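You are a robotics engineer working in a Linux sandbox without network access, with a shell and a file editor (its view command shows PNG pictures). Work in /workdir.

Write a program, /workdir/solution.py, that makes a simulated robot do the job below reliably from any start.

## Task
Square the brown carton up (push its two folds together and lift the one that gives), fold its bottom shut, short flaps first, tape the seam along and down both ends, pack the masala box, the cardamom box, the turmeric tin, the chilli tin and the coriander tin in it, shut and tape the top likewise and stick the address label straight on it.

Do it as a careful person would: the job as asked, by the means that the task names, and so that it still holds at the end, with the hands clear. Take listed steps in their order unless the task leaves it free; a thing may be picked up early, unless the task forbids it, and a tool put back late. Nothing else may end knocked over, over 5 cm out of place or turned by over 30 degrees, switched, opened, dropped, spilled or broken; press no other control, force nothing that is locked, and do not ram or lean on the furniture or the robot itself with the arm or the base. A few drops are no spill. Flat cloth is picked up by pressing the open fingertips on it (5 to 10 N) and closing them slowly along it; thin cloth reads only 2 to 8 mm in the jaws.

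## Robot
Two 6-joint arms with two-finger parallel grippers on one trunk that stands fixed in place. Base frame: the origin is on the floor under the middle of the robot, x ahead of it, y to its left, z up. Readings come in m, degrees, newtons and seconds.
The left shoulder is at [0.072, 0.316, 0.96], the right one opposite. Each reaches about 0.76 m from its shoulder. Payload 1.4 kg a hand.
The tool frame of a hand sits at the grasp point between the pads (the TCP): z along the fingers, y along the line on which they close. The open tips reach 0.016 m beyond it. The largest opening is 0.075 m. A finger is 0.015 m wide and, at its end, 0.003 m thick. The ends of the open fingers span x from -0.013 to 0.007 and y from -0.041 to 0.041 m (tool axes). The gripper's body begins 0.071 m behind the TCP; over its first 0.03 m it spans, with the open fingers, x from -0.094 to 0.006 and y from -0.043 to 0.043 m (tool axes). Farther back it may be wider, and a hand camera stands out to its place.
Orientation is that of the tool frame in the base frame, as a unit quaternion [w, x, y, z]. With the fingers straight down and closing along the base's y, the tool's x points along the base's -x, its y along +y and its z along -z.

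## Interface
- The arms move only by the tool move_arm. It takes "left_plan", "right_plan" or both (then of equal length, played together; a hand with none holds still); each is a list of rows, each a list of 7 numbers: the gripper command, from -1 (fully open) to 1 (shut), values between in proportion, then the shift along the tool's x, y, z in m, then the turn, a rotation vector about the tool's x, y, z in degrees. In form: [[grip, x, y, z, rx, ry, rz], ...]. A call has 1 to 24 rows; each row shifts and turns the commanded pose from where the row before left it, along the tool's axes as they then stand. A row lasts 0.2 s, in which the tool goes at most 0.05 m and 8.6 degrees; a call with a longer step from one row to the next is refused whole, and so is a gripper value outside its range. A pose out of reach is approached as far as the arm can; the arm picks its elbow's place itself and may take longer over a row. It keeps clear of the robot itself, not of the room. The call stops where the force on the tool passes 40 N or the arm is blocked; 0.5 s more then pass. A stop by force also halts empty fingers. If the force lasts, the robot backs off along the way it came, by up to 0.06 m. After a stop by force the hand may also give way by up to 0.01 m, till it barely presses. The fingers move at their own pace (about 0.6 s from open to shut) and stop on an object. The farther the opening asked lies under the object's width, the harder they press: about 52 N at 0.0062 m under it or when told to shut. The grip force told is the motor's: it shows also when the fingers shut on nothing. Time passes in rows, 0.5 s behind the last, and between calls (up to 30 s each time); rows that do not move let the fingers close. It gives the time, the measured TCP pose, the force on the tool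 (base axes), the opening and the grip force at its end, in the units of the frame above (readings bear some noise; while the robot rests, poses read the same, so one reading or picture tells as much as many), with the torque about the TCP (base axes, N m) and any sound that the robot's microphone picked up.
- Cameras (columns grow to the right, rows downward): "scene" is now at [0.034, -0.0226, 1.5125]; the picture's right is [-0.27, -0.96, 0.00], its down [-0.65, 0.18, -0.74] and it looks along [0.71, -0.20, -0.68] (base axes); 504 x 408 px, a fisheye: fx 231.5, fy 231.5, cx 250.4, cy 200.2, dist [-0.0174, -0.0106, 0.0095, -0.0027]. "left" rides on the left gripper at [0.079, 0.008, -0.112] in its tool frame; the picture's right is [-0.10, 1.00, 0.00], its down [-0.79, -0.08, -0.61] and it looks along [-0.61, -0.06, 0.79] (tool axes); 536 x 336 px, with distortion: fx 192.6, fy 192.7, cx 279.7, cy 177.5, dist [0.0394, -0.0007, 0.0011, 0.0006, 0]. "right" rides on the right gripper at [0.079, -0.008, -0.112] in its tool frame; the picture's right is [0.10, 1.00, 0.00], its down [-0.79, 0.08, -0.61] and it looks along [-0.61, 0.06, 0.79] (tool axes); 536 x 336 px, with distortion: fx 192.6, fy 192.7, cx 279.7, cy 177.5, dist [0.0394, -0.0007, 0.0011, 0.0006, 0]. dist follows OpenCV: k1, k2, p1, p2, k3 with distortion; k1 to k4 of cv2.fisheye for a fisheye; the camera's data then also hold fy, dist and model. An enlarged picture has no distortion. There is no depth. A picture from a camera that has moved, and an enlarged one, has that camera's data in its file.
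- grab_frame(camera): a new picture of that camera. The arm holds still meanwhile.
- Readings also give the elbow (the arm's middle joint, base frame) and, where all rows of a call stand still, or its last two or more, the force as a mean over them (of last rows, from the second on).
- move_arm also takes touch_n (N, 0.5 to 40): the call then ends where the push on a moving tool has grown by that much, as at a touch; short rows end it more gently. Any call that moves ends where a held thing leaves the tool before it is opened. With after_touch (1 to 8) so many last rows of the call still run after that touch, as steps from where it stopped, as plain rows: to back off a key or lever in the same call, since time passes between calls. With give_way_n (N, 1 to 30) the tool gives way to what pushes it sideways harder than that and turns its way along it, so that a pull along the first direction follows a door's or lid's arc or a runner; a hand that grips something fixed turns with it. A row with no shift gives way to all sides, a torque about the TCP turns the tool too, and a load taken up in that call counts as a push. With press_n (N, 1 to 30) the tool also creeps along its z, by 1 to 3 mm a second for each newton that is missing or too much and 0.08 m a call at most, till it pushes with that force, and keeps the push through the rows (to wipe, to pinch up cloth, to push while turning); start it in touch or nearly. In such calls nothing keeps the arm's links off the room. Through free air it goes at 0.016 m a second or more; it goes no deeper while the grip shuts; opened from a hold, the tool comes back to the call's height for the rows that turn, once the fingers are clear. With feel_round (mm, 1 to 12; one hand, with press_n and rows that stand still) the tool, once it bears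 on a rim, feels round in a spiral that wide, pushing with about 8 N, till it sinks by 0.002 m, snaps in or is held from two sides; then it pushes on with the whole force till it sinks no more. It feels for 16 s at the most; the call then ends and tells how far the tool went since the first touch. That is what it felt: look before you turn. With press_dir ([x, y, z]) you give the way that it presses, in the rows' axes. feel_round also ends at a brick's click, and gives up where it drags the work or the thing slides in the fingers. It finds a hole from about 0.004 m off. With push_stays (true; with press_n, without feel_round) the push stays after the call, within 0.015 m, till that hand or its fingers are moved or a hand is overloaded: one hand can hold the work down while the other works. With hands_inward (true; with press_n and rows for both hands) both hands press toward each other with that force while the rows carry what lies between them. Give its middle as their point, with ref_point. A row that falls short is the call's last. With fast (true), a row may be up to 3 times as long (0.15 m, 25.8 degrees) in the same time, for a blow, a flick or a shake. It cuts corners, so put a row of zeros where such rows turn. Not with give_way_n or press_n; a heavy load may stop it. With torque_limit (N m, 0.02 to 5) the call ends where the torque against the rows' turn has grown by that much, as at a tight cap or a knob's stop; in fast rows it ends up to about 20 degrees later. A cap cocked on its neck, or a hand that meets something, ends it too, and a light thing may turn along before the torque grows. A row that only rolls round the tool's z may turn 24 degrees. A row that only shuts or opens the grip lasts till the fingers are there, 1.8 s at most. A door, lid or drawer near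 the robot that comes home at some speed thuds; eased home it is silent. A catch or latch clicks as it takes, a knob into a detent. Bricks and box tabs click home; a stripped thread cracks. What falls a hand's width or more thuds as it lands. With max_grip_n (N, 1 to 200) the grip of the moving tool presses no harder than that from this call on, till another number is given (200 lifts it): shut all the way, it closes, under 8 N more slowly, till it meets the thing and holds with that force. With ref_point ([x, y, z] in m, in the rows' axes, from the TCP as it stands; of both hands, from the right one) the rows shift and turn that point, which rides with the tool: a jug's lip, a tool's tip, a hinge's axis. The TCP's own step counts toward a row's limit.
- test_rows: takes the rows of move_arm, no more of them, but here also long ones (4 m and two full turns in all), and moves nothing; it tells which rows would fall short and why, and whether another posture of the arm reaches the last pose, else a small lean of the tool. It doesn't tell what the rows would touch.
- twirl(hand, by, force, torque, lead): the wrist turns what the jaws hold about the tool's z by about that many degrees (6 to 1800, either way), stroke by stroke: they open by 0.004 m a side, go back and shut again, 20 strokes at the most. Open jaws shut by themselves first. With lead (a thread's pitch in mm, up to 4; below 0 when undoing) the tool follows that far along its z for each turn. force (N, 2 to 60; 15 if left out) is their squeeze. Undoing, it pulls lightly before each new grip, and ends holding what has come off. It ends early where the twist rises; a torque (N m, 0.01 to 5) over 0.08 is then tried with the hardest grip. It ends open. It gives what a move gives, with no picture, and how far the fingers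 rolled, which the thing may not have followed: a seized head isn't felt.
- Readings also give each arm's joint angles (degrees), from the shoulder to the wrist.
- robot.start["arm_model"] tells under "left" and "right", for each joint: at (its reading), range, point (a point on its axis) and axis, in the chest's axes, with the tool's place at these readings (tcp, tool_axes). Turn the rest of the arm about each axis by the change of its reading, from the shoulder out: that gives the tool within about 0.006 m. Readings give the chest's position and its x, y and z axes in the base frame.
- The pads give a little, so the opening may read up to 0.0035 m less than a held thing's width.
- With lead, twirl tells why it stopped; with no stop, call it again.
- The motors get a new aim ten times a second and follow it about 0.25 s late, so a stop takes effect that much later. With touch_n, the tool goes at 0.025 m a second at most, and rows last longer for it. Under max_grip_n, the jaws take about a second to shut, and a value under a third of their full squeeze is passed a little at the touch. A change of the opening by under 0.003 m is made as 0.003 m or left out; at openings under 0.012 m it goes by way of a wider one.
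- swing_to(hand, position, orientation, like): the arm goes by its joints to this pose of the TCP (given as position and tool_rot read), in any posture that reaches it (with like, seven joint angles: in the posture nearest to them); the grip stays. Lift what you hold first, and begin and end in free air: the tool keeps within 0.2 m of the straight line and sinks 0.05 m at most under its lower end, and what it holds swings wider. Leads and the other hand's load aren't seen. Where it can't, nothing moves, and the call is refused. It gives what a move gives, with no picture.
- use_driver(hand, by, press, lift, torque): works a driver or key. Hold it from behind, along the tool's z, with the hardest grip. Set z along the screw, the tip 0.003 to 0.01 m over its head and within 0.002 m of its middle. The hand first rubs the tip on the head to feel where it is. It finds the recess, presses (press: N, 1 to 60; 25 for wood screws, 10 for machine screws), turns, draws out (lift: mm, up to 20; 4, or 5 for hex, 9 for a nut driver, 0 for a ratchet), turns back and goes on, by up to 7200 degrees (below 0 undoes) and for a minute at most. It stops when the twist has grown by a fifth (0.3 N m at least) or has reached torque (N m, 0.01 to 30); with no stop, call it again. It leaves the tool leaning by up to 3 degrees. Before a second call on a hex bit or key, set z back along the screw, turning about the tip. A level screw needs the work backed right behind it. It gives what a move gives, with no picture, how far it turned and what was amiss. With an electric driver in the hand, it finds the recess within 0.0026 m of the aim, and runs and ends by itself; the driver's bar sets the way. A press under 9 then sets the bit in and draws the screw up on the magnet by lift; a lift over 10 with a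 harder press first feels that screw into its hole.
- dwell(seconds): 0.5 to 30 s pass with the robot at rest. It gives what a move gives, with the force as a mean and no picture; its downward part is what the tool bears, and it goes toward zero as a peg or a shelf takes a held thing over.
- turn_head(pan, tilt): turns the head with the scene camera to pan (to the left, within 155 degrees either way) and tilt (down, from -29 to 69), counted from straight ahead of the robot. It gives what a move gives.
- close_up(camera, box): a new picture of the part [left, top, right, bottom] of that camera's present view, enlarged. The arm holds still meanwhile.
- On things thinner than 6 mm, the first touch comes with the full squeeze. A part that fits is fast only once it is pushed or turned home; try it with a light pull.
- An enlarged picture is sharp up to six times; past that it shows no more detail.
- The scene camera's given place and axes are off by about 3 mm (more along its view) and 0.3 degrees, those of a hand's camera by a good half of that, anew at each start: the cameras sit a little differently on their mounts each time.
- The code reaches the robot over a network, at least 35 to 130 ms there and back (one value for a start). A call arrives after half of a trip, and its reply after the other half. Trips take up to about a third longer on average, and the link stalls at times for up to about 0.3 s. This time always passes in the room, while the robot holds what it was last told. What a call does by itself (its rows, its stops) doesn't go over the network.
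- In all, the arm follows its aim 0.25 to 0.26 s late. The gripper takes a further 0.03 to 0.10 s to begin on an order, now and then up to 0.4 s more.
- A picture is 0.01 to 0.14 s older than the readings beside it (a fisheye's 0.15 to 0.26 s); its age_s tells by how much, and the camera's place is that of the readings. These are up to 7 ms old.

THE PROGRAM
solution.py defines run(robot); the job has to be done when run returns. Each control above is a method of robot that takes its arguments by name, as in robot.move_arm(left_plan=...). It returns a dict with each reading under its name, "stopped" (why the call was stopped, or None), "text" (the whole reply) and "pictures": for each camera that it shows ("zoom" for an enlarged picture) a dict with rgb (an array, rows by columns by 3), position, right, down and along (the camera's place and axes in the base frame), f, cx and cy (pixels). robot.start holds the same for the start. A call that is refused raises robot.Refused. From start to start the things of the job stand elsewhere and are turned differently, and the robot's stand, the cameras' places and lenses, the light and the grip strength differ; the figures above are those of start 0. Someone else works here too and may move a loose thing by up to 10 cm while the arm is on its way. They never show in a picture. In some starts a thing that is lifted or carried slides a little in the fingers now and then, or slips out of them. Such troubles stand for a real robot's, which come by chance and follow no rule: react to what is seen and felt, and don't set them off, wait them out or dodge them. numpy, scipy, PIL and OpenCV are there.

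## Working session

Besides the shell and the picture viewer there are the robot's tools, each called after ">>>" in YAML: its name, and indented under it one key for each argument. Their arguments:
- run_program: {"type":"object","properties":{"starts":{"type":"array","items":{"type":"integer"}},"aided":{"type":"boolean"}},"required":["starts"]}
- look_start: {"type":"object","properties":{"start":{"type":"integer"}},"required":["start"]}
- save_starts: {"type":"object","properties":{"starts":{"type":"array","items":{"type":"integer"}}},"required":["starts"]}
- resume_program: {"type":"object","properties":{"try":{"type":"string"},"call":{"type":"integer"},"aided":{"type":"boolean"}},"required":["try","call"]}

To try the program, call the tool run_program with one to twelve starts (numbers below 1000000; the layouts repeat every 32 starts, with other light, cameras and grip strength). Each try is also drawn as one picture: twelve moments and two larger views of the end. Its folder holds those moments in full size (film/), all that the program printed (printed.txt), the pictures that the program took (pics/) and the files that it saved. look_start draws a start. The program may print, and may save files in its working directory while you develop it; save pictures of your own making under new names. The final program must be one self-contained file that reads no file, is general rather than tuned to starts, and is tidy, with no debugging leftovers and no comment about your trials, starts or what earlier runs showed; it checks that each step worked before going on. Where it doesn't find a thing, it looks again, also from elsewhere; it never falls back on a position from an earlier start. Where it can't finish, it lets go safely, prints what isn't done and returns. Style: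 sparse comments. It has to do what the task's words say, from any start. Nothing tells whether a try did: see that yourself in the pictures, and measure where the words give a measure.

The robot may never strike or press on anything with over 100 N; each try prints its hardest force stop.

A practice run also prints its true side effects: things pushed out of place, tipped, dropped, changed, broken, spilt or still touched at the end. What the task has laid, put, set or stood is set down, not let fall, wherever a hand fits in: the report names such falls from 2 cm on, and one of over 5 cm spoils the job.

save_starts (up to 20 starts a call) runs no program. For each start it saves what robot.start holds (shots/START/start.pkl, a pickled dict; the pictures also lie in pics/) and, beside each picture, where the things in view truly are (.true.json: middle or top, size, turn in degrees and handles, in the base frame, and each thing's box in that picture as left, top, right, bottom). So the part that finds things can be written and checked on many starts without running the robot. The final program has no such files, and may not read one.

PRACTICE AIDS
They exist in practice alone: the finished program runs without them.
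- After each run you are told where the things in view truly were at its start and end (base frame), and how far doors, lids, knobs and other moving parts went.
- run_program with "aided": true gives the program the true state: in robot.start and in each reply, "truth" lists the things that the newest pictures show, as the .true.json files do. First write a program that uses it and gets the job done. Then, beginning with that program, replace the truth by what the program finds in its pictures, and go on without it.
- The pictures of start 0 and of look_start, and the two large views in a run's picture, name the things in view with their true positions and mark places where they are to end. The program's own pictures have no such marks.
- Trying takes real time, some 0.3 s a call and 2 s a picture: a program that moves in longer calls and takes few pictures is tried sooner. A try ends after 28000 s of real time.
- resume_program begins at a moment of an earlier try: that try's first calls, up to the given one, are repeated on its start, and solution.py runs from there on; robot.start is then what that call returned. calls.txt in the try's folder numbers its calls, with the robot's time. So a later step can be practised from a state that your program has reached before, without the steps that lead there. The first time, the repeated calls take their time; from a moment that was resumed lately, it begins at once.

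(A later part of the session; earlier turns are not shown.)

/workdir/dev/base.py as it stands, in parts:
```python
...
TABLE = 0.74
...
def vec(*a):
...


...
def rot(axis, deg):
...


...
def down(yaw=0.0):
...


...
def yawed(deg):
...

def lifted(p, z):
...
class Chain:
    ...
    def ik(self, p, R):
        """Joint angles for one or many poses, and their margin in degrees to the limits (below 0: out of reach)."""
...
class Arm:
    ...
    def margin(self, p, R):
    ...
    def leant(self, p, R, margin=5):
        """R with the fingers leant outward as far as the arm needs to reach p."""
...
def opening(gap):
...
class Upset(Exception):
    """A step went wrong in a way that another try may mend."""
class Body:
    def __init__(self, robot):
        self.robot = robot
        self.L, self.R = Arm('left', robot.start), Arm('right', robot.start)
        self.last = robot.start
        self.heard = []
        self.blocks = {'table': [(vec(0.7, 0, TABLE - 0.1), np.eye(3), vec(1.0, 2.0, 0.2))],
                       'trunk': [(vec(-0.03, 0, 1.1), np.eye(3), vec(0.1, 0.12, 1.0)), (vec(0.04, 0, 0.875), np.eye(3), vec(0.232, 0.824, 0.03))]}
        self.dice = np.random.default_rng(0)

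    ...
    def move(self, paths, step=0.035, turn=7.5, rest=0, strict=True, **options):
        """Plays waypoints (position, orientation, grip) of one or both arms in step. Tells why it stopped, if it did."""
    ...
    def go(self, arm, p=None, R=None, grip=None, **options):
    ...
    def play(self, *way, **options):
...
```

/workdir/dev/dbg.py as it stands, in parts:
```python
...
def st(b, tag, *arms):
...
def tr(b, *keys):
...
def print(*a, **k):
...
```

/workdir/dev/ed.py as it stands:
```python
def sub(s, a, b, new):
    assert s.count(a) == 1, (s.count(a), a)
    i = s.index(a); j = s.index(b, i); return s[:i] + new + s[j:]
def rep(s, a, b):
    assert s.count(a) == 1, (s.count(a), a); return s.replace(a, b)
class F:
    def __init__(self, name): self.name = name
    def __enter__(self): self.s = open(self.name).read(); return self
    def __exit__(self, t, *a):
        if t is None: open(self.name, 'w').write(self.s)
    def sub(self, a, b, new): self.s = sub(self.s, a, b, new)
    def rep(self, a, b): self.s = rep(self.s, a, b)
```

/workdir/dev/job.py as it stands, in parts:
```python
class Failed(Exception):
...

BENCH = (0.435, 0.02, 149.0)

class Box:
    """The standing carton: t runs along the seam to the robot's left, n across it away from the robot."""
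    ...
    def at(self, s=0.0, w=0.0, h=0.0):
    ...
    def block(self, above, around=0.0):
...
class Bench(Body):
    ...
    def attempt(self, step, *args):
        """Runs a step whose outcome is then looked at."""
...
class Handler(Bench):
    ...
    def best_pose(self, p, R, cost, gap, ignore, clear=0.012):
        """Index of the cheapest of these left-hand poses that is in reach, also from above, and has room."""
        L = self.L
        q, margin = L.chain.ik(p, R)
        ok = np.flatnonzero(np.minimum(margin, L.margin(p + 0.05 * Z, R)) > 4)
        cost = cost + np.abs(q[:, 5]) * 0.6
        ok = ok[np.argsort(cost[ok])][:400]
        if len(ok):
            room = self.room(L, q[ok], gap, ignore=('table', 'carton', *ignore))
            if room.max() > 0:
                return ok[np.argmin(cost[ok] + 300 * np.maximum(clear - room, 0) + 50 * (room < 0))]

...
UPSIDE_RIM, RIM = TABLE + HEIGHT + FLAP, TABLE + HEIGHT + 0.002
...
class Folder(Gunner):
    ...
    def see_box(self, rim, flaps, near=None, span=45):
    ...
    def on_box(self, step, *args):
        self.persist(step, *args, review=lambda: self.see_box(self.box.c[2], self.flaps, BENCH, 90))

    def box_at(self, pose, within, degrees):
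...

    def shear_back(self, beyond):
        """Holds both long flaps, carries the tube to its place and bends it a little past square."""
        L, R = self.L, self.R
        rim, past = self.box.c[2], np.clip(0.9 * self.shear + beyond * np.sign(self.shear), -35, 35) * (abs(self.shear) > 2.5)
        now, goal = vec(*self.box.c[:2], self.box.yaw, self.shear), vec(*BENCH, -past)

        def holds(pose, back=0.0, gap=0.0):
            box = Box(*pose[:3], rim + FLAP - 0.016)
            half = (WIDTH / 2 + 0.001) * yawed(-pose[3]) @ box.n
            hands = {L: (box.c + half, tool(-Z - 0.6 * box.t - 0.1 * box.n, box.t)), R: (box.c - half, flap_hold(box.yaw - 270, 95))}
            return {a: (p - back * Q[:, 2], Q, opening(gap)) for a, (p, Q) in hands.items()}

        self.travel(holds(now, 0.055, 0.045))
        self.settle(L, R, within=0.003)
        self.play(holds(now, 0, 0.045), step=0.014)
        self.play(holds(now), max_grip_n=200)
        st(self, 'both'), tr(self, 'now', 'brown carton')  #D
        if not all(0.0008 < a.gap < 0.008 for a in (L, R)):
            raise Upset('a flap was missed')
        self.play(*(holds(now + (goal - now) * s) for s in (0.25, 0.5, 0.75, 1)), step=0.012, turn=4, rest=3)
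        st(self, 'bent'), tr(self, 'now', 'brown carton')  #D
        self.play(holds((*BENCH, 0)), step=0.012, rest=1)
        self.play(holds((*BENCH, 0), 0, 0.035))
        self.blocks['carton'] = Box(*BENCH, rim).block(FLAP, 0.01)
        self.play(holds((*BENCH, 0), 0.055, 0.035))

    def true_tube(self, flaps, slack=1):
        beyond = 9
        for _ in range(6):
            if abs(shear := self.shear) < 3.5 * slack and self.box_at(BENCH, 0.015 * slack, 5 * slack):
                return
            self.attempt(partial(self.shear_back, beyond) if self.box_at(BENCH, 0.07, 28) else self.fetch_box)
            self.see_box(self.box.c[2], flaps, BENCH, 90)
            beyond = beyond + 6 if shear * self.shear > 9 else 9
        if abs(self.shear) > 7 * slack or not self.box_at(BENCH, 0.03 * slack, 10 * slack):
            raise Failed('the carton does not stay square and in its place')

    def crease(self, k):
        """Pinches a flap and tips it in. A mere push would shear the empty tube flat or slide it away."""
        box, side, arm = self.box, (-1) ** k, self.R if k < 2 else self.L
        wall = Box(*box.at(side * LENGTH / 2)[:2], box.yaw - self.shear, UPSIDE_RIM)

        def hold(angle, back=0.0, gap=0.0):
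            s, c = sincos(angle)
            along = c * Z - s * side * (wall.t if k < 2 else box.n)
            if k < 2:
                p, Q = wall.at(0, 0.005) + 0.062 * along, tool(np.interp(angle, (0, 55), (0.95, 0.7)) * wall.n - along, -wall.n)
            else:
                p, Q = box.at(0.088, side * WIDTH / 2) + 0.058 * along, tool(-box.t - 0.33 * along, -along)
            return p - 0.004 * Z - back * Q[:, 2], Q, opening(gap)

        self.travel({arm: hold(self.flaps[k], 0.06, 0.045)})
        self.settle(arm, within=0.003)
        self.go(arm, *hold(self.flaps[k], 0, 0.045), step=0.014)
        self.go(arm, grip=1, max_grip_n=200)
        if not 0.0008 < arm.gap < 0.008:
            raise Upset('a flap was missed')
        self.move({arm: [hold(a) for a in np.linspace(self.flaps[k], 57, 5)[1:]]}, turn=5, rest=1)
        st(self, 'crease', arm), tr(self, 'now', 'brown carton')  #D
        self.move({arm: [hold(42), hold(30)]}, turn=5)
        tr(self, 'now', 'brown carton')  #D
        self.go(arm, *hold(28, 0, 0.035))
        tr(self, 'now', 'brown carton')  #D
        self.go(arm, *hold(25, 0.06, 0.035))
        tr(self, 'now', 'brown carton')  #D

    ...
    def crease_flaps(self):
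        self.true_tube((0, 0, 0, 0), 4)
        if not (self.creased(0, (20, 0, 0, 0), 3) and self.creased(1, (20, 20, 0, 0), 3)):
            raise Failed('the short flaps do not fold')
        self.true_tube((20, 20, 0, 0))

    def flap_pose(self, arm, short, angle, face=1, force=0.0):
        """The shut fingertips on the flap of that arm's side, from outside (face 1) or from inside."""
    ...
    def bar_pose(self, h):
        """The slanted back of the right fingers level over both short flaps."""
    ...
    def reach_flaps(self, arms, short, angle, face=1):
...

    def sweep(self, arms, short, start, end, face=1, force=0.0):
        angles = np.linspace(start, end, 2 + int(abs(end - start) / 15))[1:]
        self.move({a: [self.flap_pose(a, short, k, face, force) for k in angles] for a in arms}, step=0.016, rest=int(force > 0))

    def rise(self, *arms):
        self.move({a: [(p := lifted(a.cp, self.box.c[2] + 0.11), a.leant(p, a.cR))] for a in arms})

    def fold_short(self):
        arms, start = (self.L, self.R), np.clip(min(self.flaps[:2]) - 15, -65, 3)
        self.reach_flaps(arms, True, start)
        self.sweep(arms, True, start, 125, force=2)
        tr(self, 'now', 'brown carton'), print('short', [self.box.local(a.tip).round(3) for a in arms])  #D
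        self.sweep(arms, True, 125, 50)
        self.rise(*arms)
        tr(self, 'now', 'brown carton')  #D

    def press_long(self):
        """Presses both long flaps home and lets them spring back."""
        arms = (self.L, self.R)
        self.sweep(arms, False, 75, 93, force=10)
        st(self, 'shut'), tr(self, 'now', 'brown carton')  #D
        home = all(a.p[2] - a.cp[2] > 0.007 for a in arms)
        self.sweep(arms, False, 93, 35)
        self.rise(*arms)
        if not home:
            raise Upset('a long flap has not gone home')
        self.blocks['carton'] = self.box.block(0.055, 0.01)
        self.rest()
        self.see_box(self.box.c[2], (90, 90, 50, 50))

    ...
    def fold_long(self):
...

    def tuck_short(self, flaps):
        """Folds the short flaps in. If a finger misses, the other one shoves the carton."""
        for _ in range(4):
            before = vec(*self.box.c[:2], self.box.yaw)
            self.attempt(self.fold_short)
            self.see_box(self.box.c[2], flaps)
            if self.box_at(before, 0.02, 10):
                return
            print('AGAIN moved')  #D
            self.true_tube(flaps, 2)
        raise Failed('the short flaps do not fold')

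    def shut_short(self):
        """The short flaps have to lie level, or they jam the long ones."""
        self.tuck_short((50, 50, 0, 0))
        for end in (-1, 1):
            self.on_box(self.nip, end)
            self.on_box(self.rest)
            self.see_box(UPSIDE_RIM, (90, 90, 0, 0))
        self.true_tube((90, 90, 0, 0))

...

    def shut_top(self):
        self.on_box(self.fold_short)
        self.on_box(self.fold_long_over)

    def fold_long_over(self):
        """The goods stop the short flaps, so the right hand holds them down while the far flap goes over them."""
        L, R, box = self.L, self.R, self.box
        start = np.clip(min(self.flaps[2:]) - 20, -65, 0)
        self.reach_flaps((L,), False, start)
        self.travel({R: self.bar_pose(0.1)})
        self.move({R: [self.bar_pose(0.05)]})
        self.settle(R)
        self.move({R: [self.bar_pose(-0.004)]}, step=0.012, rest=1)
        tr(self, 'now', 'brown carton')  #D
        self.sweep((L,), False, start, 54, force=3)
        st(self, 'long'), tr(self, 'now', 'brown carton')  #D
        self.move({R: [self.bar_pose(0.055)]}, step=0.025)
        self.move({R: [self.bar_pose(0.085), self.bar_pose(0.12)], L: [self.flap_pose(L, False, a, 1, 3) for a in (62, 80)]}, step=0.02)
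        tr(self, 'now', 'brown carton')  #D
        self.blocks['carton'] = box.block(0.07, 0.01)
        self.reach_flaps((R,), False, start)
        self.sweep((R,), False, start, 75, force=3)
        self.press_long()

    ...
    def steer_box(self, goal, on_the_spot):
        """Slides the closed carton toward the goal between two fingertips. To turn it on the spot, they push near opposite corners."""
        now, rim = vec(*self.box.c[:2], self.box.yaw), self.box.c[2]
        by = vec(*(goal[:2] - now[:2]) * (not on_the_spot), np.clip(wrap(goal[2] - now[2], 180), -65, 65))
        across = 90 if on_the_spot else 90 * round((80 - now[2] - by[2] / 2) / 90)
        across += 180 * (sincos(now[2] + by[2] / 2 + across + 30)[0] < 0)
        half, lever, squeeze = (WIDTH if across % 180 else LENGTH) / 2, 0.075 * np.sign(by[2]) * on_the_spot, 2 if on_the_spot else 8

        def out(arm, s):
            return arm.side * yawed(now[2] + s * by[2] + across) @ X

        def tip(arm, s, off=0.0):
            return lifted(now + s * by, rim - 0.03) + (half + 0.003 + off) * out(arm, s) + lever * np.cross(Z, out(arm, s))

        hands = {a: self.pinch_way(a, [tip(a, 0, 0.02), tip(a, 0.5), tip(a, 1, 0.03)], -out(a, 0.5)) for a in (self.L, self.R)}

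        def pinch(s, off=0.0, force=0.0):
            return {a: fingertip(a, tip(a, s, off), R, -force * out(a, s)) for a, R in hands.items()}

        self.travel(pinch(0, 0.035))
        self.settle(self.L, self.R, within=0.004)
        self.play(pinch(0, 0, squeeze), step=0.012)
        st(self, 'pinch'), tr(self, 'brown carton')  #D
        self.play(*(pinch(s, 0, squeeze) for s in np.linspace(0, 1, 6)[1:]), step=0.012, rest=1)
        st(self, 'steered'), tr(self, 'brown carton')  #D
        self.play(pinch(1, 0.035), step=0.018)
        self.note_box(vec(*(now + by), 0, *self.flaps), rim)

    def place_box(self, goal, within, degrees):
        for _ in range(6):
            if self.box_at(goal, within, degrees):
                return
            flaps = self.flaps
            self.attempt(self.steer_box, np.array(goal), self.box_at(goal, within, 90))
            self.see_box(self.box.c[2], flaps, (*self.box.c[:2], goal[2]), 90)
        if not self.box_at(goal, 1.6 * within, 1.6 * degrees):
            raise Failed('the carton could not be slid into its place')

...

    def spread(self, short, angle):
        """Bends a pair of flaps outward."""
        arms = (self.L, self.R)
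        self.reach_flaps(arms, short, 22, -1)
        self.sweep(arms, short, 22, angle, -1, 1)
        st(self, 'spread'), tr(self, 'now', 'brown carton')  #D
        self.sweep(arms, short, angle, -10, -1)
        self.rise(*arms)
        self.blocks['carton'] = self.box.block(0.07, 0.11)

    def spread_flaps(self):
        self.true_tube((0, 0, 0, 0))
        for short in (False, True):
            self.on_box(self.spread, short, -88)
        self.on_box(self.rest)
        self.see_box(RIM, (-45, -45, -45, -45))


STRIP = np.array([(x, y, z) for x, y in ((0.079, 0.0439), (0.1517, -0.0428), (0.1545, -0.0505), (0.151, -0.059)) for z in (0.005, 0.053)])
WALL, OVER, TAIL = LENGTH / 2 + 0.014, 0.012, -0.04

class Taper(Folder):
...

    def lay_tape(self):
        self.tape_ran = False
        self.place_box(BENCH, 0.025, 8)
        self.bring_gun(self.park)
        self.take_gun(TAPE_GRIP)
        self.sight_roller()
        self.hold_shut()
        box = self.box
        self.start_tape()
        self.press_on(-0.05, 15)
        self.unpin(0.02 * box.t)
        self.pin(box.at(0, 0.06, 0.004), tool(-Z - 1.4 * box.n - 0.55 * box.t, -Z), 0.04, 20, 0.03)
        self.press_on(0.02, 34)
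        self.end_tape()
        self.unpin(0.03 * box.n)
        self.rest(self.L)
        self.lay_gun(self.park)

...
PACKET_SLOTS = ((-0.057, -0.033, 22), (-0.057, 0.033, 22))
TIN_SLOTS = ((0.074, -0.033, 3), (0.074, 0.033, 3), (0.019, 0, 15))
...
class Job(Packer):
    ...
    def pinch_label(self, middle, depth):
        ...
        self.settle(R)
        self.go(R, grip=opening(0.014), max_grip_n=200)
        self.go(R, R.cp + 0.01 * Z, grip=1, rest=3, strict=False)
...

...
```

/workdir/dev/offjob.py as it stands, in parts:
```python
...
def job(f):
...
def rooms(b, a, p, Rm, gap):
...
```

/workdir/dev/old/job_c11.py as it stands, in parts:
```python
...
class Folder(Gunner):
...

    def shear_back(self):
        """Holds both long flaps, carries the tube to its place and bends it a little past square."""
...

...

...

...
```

```bash
cd /workdir/dev; python3 - <<'EOF'
from ed import *
with F('job.py') as f:
    f.rep("BENCH = (0.435, 0.02, 149.0)", "BENCH = (0.435, 0.015, 151.5)")
    f.rep("review=lambda: self.see_box(self.box.c[2], self.flaps, BENCH, 90))", "review=lambda: self.see_box(self.box.c[2], self.flaps))")
    # room at the hover too
    f.sub("        q, margin = L.chain.ik(p, R)\n        ok = np.flatnonzero(np.minimum(margin, L.margin(p + 0.05 * Z, R)) > 4)", "            if room.max() > 0:", """        (q, margin), (above, margin_above) = L.chain.ik(p, R), L.chain.ik(p + 0.055 * Z, R)
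        ok = np.flatnonzero(np.minimum(margin, margin_above) > 4)
        cost = cost + np.abs(q[:, 5]) * 0.6
        ok = ok[np.argsort(cost[ok])][:400]
        if len(ok):
            room = np.min([self.room(L, k[ok], gap, ignore=('table', 'carton', *ignore)) for k in (q, above)], axis=0)
""")
    # shear
    f.rep("def shear_back(self, beyond):", "def shear_back(self):")
    f.rep("np.clip(0.9 * self.shear + beyond * np.sign(self.shear), -35, 35)", "np.clip(0.9 * self.shear + 9 * np.sign(self.shear), -35, 35)")
    f.rep("        self.play(holds((*BENCH, 0), 0.055, 0.035))\n", "        self.play(holds((*BENCH, 0), 0.055, 0.035))\n        self.move({a: [(a.cp + 0.03 * Z,)] for a in (L, R)})\n")
    f.sub("    def true_tube(self, flaps, slack=1):", "    def crease(self, k):", '''    def true_tube(self, flaps, slack=1):
        """A little shear may stay: the short flaps take it out as they go in."""
        for k in range(6):
            if abs(self.shear) < 3.5 * slack + 3 * k and self.box_at(BENCH, 0.02 * slack, 6 * slack):
                return
            self.attempt(self.shear_back if self.box_at(BENCH, 0.07, 28) else self.fetch_box)
            self.see_box(self.box.c[2], flaps, BENCH, 90)
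        if abs(self.shear) > 20 or not self.box_at(BENCH, 0.04 * slack, 12 * slack):
            raise Failed('the carton does not stay square and in its place')

''')
    f.rep("self.true_tube((0, 0, 0, 0), 4)", "self.true_tube((0, 0, 0, 0), 3)")
    f.rep("self.true_tube((90, 90, 0, 0))", "self.true_tube((90, 90, 0, 0), 1.4)")
    f.sub("    def sweep(self, arms, short, start, end", "    def rise(self", '''    def sweep(self, arms, short, start, end, face=1, force=0.0):
        start = np.broadcast_to(start, len(arms))
        angles = np.linspace(start, end, 2 + int(np.abs(end - start).max() / 15))[1:]
        self.move({a: [self.flap_pose(a, short, k, face, force) for k in ks] for a, ks in zip(arms, angles.T)}, step=0.016, rest=int(force > 0))

''')
    f.sub("    def press_long(self):", "        self.blocks['carton'] = self.box.block(0.055, 0.01)", '''    def press_home(self, *arms):
        """A finger that has missed its flap meets nothing at the rim."""
        self.sweep(arms, False, 75, 93, force=10)
        st(self, 'shut'), tr(self, 'now', 'brown carton')  #D
        if not all(a.p[2] - a.cp[2] > 0.007 for a in arms):
            self.sweep(arms, False, 93, 35)
            self.rise(*arms)
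            raise Upset('a long flap has not gone home')

    def press_long(self):
        """Presses both long flaps home and lets them spring back."""
        arms = (self.L, self.R)
        self.press_home(*arms)
        self.sweep(arms, False, 93, 35)
        self.rise(*arms)
''')
    f.sub("    def tuck_short(self, flaps):", "        for end in (-1, 1):", '''    def tuck_short(self, flaps, mend):
        """Folds the short flaps in. If a finger misses, the other one shoves the carton."""
        for _ in range(4):
            before = vec(*self.box.c[:2], self.box.yaw)
            self.attempt(self.fold_short)
            self.see_box(self.box.c[2], flaps)
            if self.box_at(before, 0.02, 10) and min(self.flaps[:2]) > 5:
                return
            print('AGAIN moved')  #D
            mend()
        raise Failed('the short flaps do not fold')

    def shut_short(self):
        """The short flaps have to lie level, or they jam the long ones."""
        self.tuck_short((50, 50, 0, 0), lambda: self.true_tube((50, 50, 0, 0), 1.5))
''')
    f.sub("    def shut_top(self):", "        self.reach_flaps((L,), False, start)", '''    def into_reach(self):
        self.place_box((*BENCH[:2], 150), 0.06, 8)

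    def shut_top(self):
        self.into_reach()
        self.tuck_short((15, 15, *self.flaps[2:]), self.into_reach)
        self.flaps[:2] = 65
        self.on_box(self.fold_long_over)

    def fold_long_over(self):
        """The goods stop the short flaps, so the right hand holds them down while the far flap goes over them."""
        self.into_reach()
        if self.flaps[2] > 30:
            return self.fold_long()
        L, R, box = self.L, self.R, self.box
        start = np.clip(min(self.flaps[2:]) - 20, -65, 0)
''')
    f.rep("for a in (62, 80)]}, step=0.02)\n        tr(self, 'now', 'brown carton')  #D\n", "for a in (62, 75)]}, step=0.02)\n        self.press_home(L)\n")
    f.rep("2 if on_the_spot else 8", "0.6 if on_the_spot else 8")
    f.sub("    def place_box(self, goal, within, degrees):", "            self.see_box(self.box.c[2], flaps, (*self.box.c[:2], goal[2]), 90)", '''    def place_box(self, goal, within, degrees, suits=lambda: True):
        for _ in range(6):
            if self.box_at(goal, within, degrees) and suits():
                return
            flaps = self.flaps
            self.attempt(self.steer_box, np.array(goal), self.box_at(goal, min(within, 0.03), 90) and suits())
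''')
    f.rep("        self.place_box(BENCH, 0.025, 8)\n", "        self.place_box(TAPING, 0.03, 6, self.spares_left_arm)\n")
    f.rep("    def lay_tape(self):", '''    def spares_left_arm(self):
        """At the end of the seam the gun's handle comes close to the left shoulder."""
        return self.box.at(0.36)[1] < 0.205

    def lay_tape(self):''')
    f.rep("WALL, OVER, TAIL = ", "TAPING = (0.435, 0.008, 152.0)\nWALL, OVER, TAIL = ")
    f.sub("    def spread(self, short, angle):", "        self.rise(*arms)\n        self.blocks['carton'] = self.box.block(0.07, 0.11)", '''    def spread(self, short):
        """Bends a pair of flaps outward. The farther a flap is bent, the harder it is to push back."""
        arms, angles = (self.L, self.R), vec(-88 if short else -48, -88)
        self.reach_flaps(arms, short, 22, -1)
        self.sweep(arms, short, 22, angles, -1, 1)
        st(self, 'spread'), tr(self, 'now', 'brown carton')  #D
        self.sweep(arms, short, angles, -10, -1)
''')
    f.rep("self.on_box(self.spread, short, -88)", "self.on_box(self.spread, short)")
    f.rep("self.see_box(RIM, (-45, -45, -45, -45))", "self.see_box(RIM, (-30, -40, -25, -28))")
    f.rep("self.go(R, grip=opening(0.014), max_grip_n=200)", "self.go(R, grip=opening(0.014), max_grip_n=200, strict=False)")
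with F('base.py') as f:
    f.rep("vec(0.232, 0.824, 0.03))]", "vec(0.244, 0.836, 0.04))]")
EOF
cat > t58.py <<'EOF'
from t28 import *
b = job('/workdir/runs/107_start107/mark_492_pack.pkl')
for yaw in (140, 144, 150, 156, 160, 163):
  out = []
  for x, y in ((0.435, 0.015), (0.435, 0.07), (0.48, 0.03), (0.39, 0.03)):
    b.box = Box(x, y, yaw, RIM); out.append([round(float(b.R.margin(*b.bar_pose(h)[:2]))) for h in (-0.004, 0.05, 0.12)])
  print(yaw, out)
b = job('/workdir/runs/107_start107/mark_385_spread_flaps.pkl'); L = b.L; box = b.box; print(box.c, b.flaps, b.blocks['carton'])
for s, w, pitch in PACKET_SLOTS + TIN_SLOTS:
    R = rot(box.t, -250 * w) @ yawed(box.yaw + 180) @ rot(Y, -pitch) @ down()
    spot = lifted(box.at(s, w), TABLE + 0.039 + 0.00025 * pitch); over = spot + lifted(box.c - spot, 0) * 0.25 + 0.165 * Z
    L.load = np.array([[x, 0, 0.004, 0.026] for x in (-0.02, 0.02)]); print(rooms(b, L, over, L.leant(over, R, 8), 0.05))
EOF
python3 t58.py
```

```text
140 [[28, 25, 19], [17, 14, 3], [20, 17, 9], [29, 27, 16]]
144 [[23, 23, 22], [20, 17, 9], [19, 19, 12], [30, 29, 21]]
150 [[14, 14, 14], [20, 20, 14], [11, 11, 11], [22, 22, 22]]
156 [[6, 6, 6], [12, 12, 12], [3, 3, 3], [14, 14, 14]]
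160 [[1, 1, 1], [6, 6, 6], [-2, -2, -2], [8, 8, 8]]
163 [[-3, -3, -3], [2, 2, 2], [-6, -6, -6], [4, 4, 4]]
[0.409 0.05  0.843] [  4.75 -75.   -33.75 -35.  ] [(array([0.409, 0.05 , 0.829]), array([[-0.888, -0.459,  0.   ],
       [ 0.459, -0.888,  0.   ],
       [ 0.   ,  0.   ,  1.   ]]), array([0.377, 0.307, 0.179]))]
(20, {'carton': (-0.006, -19)})
(19, {'carton': (-0.006, -19)})
(17, {'carton': (-0.005, -19)})
(14, {'carton': (-0.005, -19)})
(24, {'carton': (-0.006, -19)})
```

```bash
cd /workdir/dev; ls; wc -l base.py see.py job.py main.py; cat upto; cat mkfinal.sh; cat main.py
```

```text
base.py
dbg.py
e1.py
e2.py
e3.py
ed.py
job.py
lay.py
main.py
mk.sh
mkfinal.sh
off.py
offjob.py
offsee.py
old
see.py
t24.py
t25.py
t26.py
t27.py
t28.py
t29.py
t30.py
t31.py
t32.py
t33.py
t34.py
t35.py
t36.py
t37.py
t38.py
t39.py
t40.py
t41.py
t42.py
t43.py
t44.py
t45.py
t46.py
t47.py
t48.py
t49.py
t50.py
t51.py
t52.py
t53.py
t54.py
t55.py
t56.py
t57.py
t58.py
tapes.py
upto
   394 base.py
   394 see.py
  1455 job.py
    21 main.py
  2264 total
#!/bin/bash
# usage: upto STAGE [tags to look at]
cd /workdir/dev; echo "LAST = '$1'; PEEK = '$2'.split()" > /tmp/last.py; ./mk.sh e1.py /tmp/last.py
#!/bin/bash
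cd /workdir/dev; cat base.py see.py job.py main.py | grep -v '#D$' > ${1:-/workdir/solution.py}; python3 -m py_compile ${1:-/workdir/solution.py}; python3 -m pyflakes ${1:-/workdir/solution.py} 2>/dev/null; wc ${1:-/workdir/solution.py}


def run(robot):
    job = Job(robot)
    steps = [('square the carton up', (job.survey, job.square, job.park_gun, job.stand_tube)),
             ('fold its bottom shut', (job.crease_flaps, job.shut_short, job.shut_bottom)),
             ('tape the bottom', (job.tape_seam,)),
             ('pack the goods', (job.turn_over, job.spread_flaps, job.pack)),
             ('fold the top shut', (job.shut_top,)),
             ('tape the top', (job.tape_seam,)),
             ('put the tape gun back', (job.return_gun,)),
             ('stick the label on', (job.turn_box, job.take_label, job.stick_label))]
    while steps:
        try:
            for part in steps[0][1]:
                part()
        except Exception as trouble:
            print(f'Stopped: {trouble}. Not done: {", ".join(name for name, _ in steps)}.')
            return job.give_up()
        steps.pop(0)
    print('The carton is packed, taped and labelled.')
```

```bash
cd /workdir/dev; cat base.py
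```

```text
from contextlib import suppress
from functools import lru_cache, partial

import numpy as np
import cv2
from scipy.spatial.transform import Rotation as Rot
from scipy.optimize import least_squares

TABLE = 0.74
X, Y, Z = np.eye(3)
SWEEP = np.array([1.0, 1.0, 0.8, 0.5, 0.5, 0.3])
STIFFNESS = np.array([350.0, 350.0, 350.0, 10.0, 11.0, 10.0])


def vec(*a):
    return np.array(a, float)


def unit(v):
    v = np.asarray(v, float)
    return v / np.linalg.norm(v)


def rot(axis, deg):
    return Rot.from_rotvec(unit(axis) * np.radians(deg)).as_matrix()


def turn_between(Ra, Rb):
    return Rot.from_matrix(Ra.T @ Rb).as_rotvec(degrees=True)


def tool(z, x):
    """Tool frame with the fingers along z and the camera on the side of x."""
    z = unit(z)
    x = unit(np.asarray(x, float) - z * np.dot(x, z))
    return np.column_stack([x, np.cross(z, x), z])


def down(yaw=0.0):
    return rot(Z, yaw) @ tool(-Z, -X)


def wrap(a, period=360.0):
    return (a + period / 2) % period - period / 2


def heading(v):
    return np.degrees(np.arctan2(v[1], v[0]))


def sincos(deg):
    return np.sin(np.radians(deg)), np.cos(np.radians(deg))


def yawed(deg):
    s, c = sincos(deg)
    return np.array([[c, -s, 0], [s, c, 0], [0, 0, 1.0]])


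def lifted(p, z):
    return vec(p[0], p[1], z)


class Chain:
    def __init__(self, model, chest, side):
        used = [0, 1, 3, 4, 5, 6]
        self.side = side
        self.at = np.radians(np.array(model['at'])[used])
        self.limits = np.radians(np.array(model['range'])[used])
        self.points = np.array(model['point'])[used] + chest
        self.axes = np.array([unit(a) for a in np.array(model['axis'])[used]])
        self.cross = [np.cross(np.eye(3), a) for a in self.axes]
        self.tcp = np.array(model['tcp']) + chest
        self.R = Rot.from_matrix(np.array(model['tool_axes']).T).as_matrix()
        self.level = [v[0] for v in self.fk(np.radians([[0, 0, 90, 0, 90, 0]]))]
        self.base = lifted(self.level[2][0], 0)

    def fk(self, Q):
        """Tool positions and orientations, and the joints' points and axes, for rows of joint angles."""
        R, t, P, A = np.tile(np.eye(3), (len(Q), 1, 1)), np.zeros((len(Q), 3)), [], []
        for i in range(6):
            P.append(R @ self.points[i] + t)
            A.append(R @ self.axes[i])
            a, K = (Q[:, i] - self.at[i])[:, None, None], self.cross[i]
            R = R @ (np.eye(3) + np.sin(a) * K + (1 - np.cos(a)) * (K @ K))
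            t = P[-1] - R @ self.points[i]
        return R @ self.tcp + t, R @ self.R, np.stack(P, 1), np.stack(A, 1)

    def ik(self, p, R):
        """Joint angles for one or many poses, and their margin in degrees to the limits (below 0: out of reach)."""
        tcp, flat, (_, shoulder, elbow, knuckle, wrist, _), _ = self.level
        wrist, fore, upper = lifted(wrist, knuckle[2]), knuckle - elbow, elbow[2] - shoulder[2]
        M = R @ flat.T
        w = p + M @ (wrist - tcp) - self.base
        swing = np.arctan2(w[..., 1], w[..., 0])
        c, s = np.cos(swing), np.sin(swing)
        aside = M[..., 1, :] * c[..., None] - M[..., 0, :] * s[..., None]
        pitch = np.arctan2(-M[..., 2, 0], M[..., 0, 0] * c + M[..., 1, 0] * s)
        link, long = wrist[0] - knuckle[0], np.hypot(fore[0], fore[2])
        out = np.hypot(w[..., 0], w[..., 1]) - link * np.cos(pitch) - shoulder[0] + self.base[0]
        up = w[..., 2] + link * np.sin(pitch) - shoulder[2]
        bend = np.arccos(np.clip((out ** 2 + up ** 2 - upper ** 2 - long ** 2) / (2 * upper * long), -1, 1))
        q2 = np.arctan2(out, up) - np.arctan2(long * np.sin(bend), upper + long * np.cos(bend))
        q3 = bend + np.arctan2(fore[2], fore[0])
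        q = np.stack([-self.side * swing, q2, q3, pitch - q2 - q3 + np.pi / 2, np.pi / 2 + self.side * np.arcsin(np.clip(aside[..., 0], -1, 1)),
                      self.side * np.arctan2(aside[..., 2], aside[..., 1])], -1)
        margin = np.minimum(q - self.limits[:, 0], self.limits[:, 1] - q).min(-1)
        return q, np.degrees(np.minimum(margin, 0.5 * bend - 0.12))


class Arm:
    def __init__(self, name, start):
        self.name = name
        self.side = 1 if name == 'left' else -1
        self.chain = Chain(start['arm_model'][name], np.array(start['chest position']), self.side)
        self.let_go()
        self.read(start)
        self.resync()
        self.grip = 1.0 if self.squeeze > 5 else opening(self.gap)

    def read(self, r):
        n = self.name
        w, x, y, z = r[n + '_tool_rot']
        self.p = np.array(r[n + '_position'])
        self.R = Rot.from_quat([x, y, z, w]).as_matrix()
        self.q = np.radians(np.array(r[n + '_joint angles'])[[0, 1, 3, 4, 5, 6]])
        self.force = np.array(r.get(n + '_mean force', r[n + '_contact_force']))
        self.torque = np.array(r[n + '_wrist_torque'])
        self.gap = r[n + '_finger_gap']
        self.squeeze = r[n + '_gripper_force']

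    @property
    def tip(self):
        return self.p + 0.016 * self.R[:, 2]

    def let_go(self):
        self.load, self.put_back = np.zeros((0, 4)), None

    def resync(self):
        self.cp, self.cR = self.sent = self.p, self.R
        self.trim, self.twist = np.zeros(3), np.eye(3)

    def balls(self, Q, gap, loaded=True):
        """Centres and radii of balls that cover arm, hand and load, for rows of joint angles."""
        p, R, P, A = self.chain.fk(np.atleast_2d(Q))
        hand = np.vstack([hand_spheres(gap), self.load[:None if loaded else 0]])
        joints = (p + R @ vec(-0.044, 0, -0.185), P[:, 3], P[:, 2], P[:, 1])
        links = [np.linspace(a, b, n, axis=1) for a, b, n in zip(joints, joints[1:], (3, 7, 7))]
        motor = joints[0] + 0.062 * self.side * A[:, 4]
        centres = np.concatenate([p[:, None] + hand[:, :3] @ R.transpose(0, 2, 1), motor[:, None], *links], axis=1)
        return centres, np.r_[hand[:, 3], np.full(18, 0.038)]

    def loaded(self, p, R, *pushes):
        """The command under which the soft arm rests at p, R while it exerts each (force, at point)."""
        q = self.chain.ik(p, R)[0][None]
        p0, _, P, A = (v[0] for v in self.chain.fk(q))
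        tau = sum(np.cross(A, at - P) @ force for force, at in pushes)
        p1, R1, _, _ = self.chain.fk(q + tau / STIFFNESS)
        return p + p1[0] - p0, R1[0]

    def margin(self, p, R):
        return self.chain.ik(p, R)[1]

    def leant(self, p, R, margin=5):
        """R with the fingers leant outward as far as the arm needs to reach p."""
        leans = Rot.from_rotvec(np.arange(0, 60, 1.5)[:, None] * unit(np.cross(p - self.chain.base, Z)), degrees=True).as_matrix() @ R
        return leans[np.argmax(self.margin(p, leans) > margin)]


def opening(gap):
    return float(np.clip(1 - 2 * gap / 0.075, -1, 1))


def subdivided(ways, step, turn):
    """Ways of equal length, filled in so that no row of any of them shifts or turns too far."""
    full = [[way[0]] for way in ways]
    for k in range(1, len(ways[0])):
        legs = [(way[k][0] - way[k - 1][0], turn_between(way[k - 1][1], way[k][1])) for way in ways]
        n = max(1, *(int(np.ceil(max(np.linalg.norm(d) / step, np.linalg.norm(r) / turn) - 1e-6)) for d, r in legs))
        for rows, way, (d, r) in zip(full, ways, legs):
            (p, R, _), grip = way[k - 1], way[k][2]
            rows += [(p + d * s, R @ Rot.from_rotvec(r * s, degrees=True).as_matrix(), grip) for s in np.arange(1, n + 1) / n]
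    return full


class Upset(Exception):
    """A step went wrong in a way that another try may mend."""


class Body:
    def __init__(self, robot):
        self.robot = robot
        self.L, self.R = Arm('left', robot.start), Arm('right', robot.start)
        self.last = robot.start
        self.heard = []
        self.blocks = {'table': [(vec(0.7, 0, TABLE - 0.1), np.eye(3), vec(1.0, 2.0, 0.2))],
                       'trunk': [(vec(-0.03, 0, 1.1), np.eye(3), vec(0.1, 0.12, 1.0)), (vec(0.04, 0, 0.875), np.eye(3), vec(0.244, 0.836, 0.04))]}
        self.dice = np.random.default_rng(0)

    def take(self, r):
        if 'left_position' in r:
            self.L.read(r)
            self.R.read(r)
            self.last = r
            self.heard += str(r.get('heard', '')).split(', ')
        return r

    def move(self, paths, step=0.035, turn=7.5, rest=0, strict=True, **options):
        """Plays waypoints (position, orientation, grip) of one or both arms in step. Tells why it stopped, if it did."""
        wanted, ways = {}, []
        for a, way in paths.items():
            wanted[a] = (a.cp, a.cR, a.grip)
            ways.append([(*a.sent, a.grip)])
            for k in range(max(len(w) for w in paths.values())):
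                p, R, g = (old if new is None else new for old, new in zip(wanted[a], (*way[min(k, len(way) - 1)], None, None)))
                wanted[a] = (p, a.leant(p, R, 0), g)
                ways[-1].append((p + a.trim, a.twist @ wanted[a][1], g))
        ways = [[way[0]] + [(p, a.leant(p, R, 0), g) for p, R, g in way[1:]] for a, way in zip(paths, subdivided(ways, step, turn))]
        ways = dict(zip(paths, subdivided(ways, 0.049, 8.5)))
        rows = {a: [[float(v) for v in (g, *(R0.T @ (p - p0)), *turn_between(R0, R))] for (p0, R0, _), (p, R, g) in zip(way, way[1:])]
                + [[float(way[-1][2])] + [0.0] * 6] * rest for a, way in ways.items()}
        total = len(next(iter(rows.values())))
        size = int(np.ceil(total / np.ceil(total / 24)))
        for i in range(0, total, size):
            r = self.take(self.robot.move_arm(**{a.name + '_plan': rows[a][i:i + size] for a in paths}, **options))
            why = r['stopped'] or next((k for k in r if 'out of reach' in k), None)
            if why:
                for a in paths:
                    a.resync()
                    a.grip = rows[a][i][0]
                lost = [a for a in (self.L, self.R) if 'left the tool' in why and a.name + ' hand' in why and len(a.load)]
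                for a in lost:
                    a.let_go()
                if strict or lost:
                    raise Upset(why)
                return why
        for a in paths:
            a.cp, a.cR, a.grip = np.array(wanted[a][0]), np.array(wanted[a][1]), wanted[a][2]
            a.sent = ways[a][-1][:2]
        return None

    def settle(self, *arms, pose=None, within=0.002):
        """Trims the commands till the soft arms read the wanted poses."""
        for _ in range(3):
            off = {a: pose or (a.cp, a.cR) for a in arms}
            off = {a: (p, R) for a, (p, R) in off.items()
                   if np.linalg.norm(p - a.p) > within or np.linalg.norm(turn_between(a.R, R)) > 1.2}
            if not off:
                return
            for a, (p, R) in off.items():
                a.trim = a.trim + p - a.p
                a.twist = a.twist @ R @ a.R.T
            self.move({a: [(None,)] for a in off}, rest=1)

    def feel(self, poses, way, start=0.008, most=0.014):
        """Moves the hands in small steps along way till each bears on something. Tells how far beyond its pose that is."""
        self.move({a: [(p - start * way, *more)] for a, (p, *more) in poses.items()}, step=0.014)
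        going = list(poses)
        for depth in np.arange(0.005 - start, most + 0.003, 0.005):
            before = {a: a.p for a in going}
            self.move({a: [(poses[a][0] + depth * way,)] for a in going}, rest=1)
            going = [a for a in going if (a.p - before[a]) @ way > 0.0022]
            if not going:
                break
        return {a: (a.p - poses[a][0]) @ way for a in poses}

    def other(self, arm):
        return self.R if arm is self.L else self.L

    def room(self, arm, Q, gap, beside=None, ignore=()):
        """How far the arm stays from the things and from the other arm, for rows of joint angles."""
        c, r = arm.balls(Q, gap)
        blocks = [k for name, ks in self.blocks.items() if name not in ignore for k in ks]
        least = np.min([(outside(c, *k) - r).min(1) for k in blocks], axis=0)
        other = self.other(arm)
        c2, r2 = other.balls(other.q if beside is None else beside, other.gap)
        return np.min([least, apart(c, r, c2, r2), apart(c[:, :-17], r[:-17], c[:, -5:], r[-5:])], axis=0)

    def route(self, arm, goal, gap, wide=0.028):
        """Joint corners of a short way to the goal that keeps off everything known."""
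        ends = np.array([arm.q, goal])
        tight = self.room(arm, ends, gap) - 0.004
        tips = arm.chain.fk(ends)[0]

        def lack(way):
            Q = np.vstack([np.linspace(a, b, 2 + int(np.abs(b - a).max() / 0.07)) for a, b in zip(way, way[1:])])
            near = np.linalg.norm(arm.chain.fk(Q)[0][:, None] - tips, axis=2)
            return (np.minimum(wide, (tight + 0.2 * near).min(1)) - self.room(arm, Q, gap)).max()

        def cost(way):
            return 400 * max(lack(way), 0) + sum(np.linalg.norm((b - a) * SWEEP) for a, b in zip(way, way[1:]))

        if lack(ends) <= 0:
            return ends
        low, high = (arm.chain.limits + vec(0.12, -0.12)).T
        lifts = [np.radians([0, -a, -e, 0, 0, 0]) for a in (0, 10, 25) for e in (0, 15, 30)]
        ways = [np.array([ends[0], *np.clip(ends + d, low, high), ends[1]]) for d in lifts]
        best, way = min(((cost(w), w) for w in ways), key=lambda cw: cw[0])
        for k in range(400):
            if k >= 40 and k % 20 == 0 and lack(way) <= 0.001:
                break
            trial = way.copy()
            moved = self.dice.choice([[1, 0], [0, 1], [1, 1]])[:, None] * self.dice.normal(0, self.dice.choice([0.05, 0.15, 0.4]), 6)
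            trial[1:3] = np.clip(trial[1:3] + moved, low, high)
            c = cost(trial)
            if c < best:
                best, way = c, trial
        return way

    def travel(self, goals, **options):
        """Takes arms through free air to poses (position, orientation and grip, if that changes)."""
        for a, (p, R, *grip) in goals.items():
            R = a.leant(p, R, 0)
            gap = max(a.gap, 0.0375 * (1 - grip[0])) if grip else a.gap
            for last in (False, True):
                way = self.route(a, a.chain.ik(p, R)[0], gap)
                Q = np.vstack([np.linspace(u, v, 2 + int(np.abs(v - u).max() / 0.17))[1:] for u, v in zip(way, way[1:])])
                a.trim, a.twist = np.zeros(3), np.eye(3)
                poses = list(zip(*a.chain.fk(Q)[:2]))[:-1] + [(p, R)]
                why = self.move({a: [(*w, *grip) for w in poses]}, strict=last, **{'step': 0.045, 'turn': 8.4, **options})
                if not why:
                    break
                if 'out of reach' not in why:
                    raise Upset(why)

    def go(self, arm, p=None, R=None, grip=None, **options):
        return self.move({arm: [(p, R, grip)]}, **options)

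    def play(self, *way, **options):
        return self.move({a: [poses[a] for poses in way] for a in way[0]}, **options)


class View:
    def __init__(self, pic):
        self.rgb = np.asarray(pic['rgb'])
        self.o = np.array(pic['position'], float)
        self.R = Rot.from_matrix(np.column_stack([pic['right'], pic['down'], pic['along']])).as_matrix()
        self.K = np.array([[pic['f'], 0, pic['cx']], [0, pic.get('fy', pic['f']), pic['cy']], [0, 0, 1.0]])
        self.fisheye = pic.get('model') == 'fisheye'
        self.dist = np.array(pic.get('dist', np.zeros(5)), float)

    def project(self, points):
        c = (np.asarray(points, float) - self.o) @ self.R
        flat = c.reshape(-1, 3)
        k = self.dist
        if self.fisheye:
            r = np.hypot(flat[:, 0], flat[:, 1]) + 1e-12
            t = np.arctan2(r, flat[:, 2])
            s = t * (1 + k[0] * t ** 2 + k[1] * t ** 4 + k[2] * t ** 6 + k[3] * t ** 8) / r
            u, v = flat[:, 0] * s, flat[:, 1] * s
        else:
            x, y = (flat[:, :2] / np.maximum(flat[:, 2:], 1e-3)).T
            r2 = np.minimum(x * x + y * y, 9.0)
            s = 1 + k[0] * r2 + k[1] * r2 ** 2
            u = x * s + 2 * k[2] * x * y + k[3] * (r2 + 2 * x * x)
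            v = y * s + k[2] * (r2 + 2 * y * y) + 2 * k[3] * x * y
        uv = np.stack([u * self.K[0, 0] + self.K[0, 2], v * self.K[1, 1] + self.K[1, 2]], -1)
        return uv.reshape(c.shape[:-1] + (2,))

    def rays(self, uv):
        uv = np.asarray(uv, float)
        undo = cv2.fisheye.undistortPoints if self.fisheye else cv2.undistortPoints
        n = undo(uv.reshape(-1, 1, 2), self.K, self.dist).reshape(-1, 2)
        return (np.c_[n, np.ones(len(n))] @ self.R.T).reshape(uv.shape[:-1] + (3,))

    def on_plane(self, uv, z):
        d = self.rays(uv)
        return self.o + d * (z - self.o[2]) / d[..., 2:]


@lru_cache(64)
def hand_spheres(gap):
    """Rows of x, y, z, radius in the tool frame."""
    s = []
    for z, thick in ((0.013, 0.003), (0.004, 0.006), (-0.008, 0.009), (-0.022, 0.013), (-0.038, 0.019), (-0.055, 0.026)):
        r, back = thick / 2, -0.005 - 1.26 * (0.015 - z)
        for x in np.linspace(0.006 - r, back + r, 2 + int(-back / 0.015)):
            s += [(x, side * (gap / 2 + r), z, r) for side in (-1, 1)]
    s += [(x, y, -0.083, 0.012) for x in np.linspace(-0.085, -0.006, 6) for y in np.linspace(-0.035, 0.035, 5)]
    s += [(-0.044, 0, z, 0.032) for z in (-0.115, -0.14, -0.165)]
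    s += [(0.08, 0, -0.125, 0.019), (0.055, 0, -0.13, 0.013), (0.03, 0, -0.13, 0.013), (0.005, 0, -0.13, 0.013)]
    return np.array(s)


def apart(centres, radii, others, sizes):
    """The least gap between two sets of balls, for each row."""
    d = (centres ** 2).sum(2)[:, :, None] + (others ** 2).sum(2)[:, None] - 2 * centres @ others.transpose(0, 2, 1)
    return (np.sqrt(np.maximum(d, 0)) - radii[:, None] - sizes).min((1, 2))


def outside(points, middle, axes, size):
    """Signed distance of points from a block."""
    d = np.abs((points - middle) @ axes) - np.asarray(size) / 2
    return np.linalg.norm(np.maximum(d, 0), axis=-1) + np.minimum(d.max(-1), 0)
```

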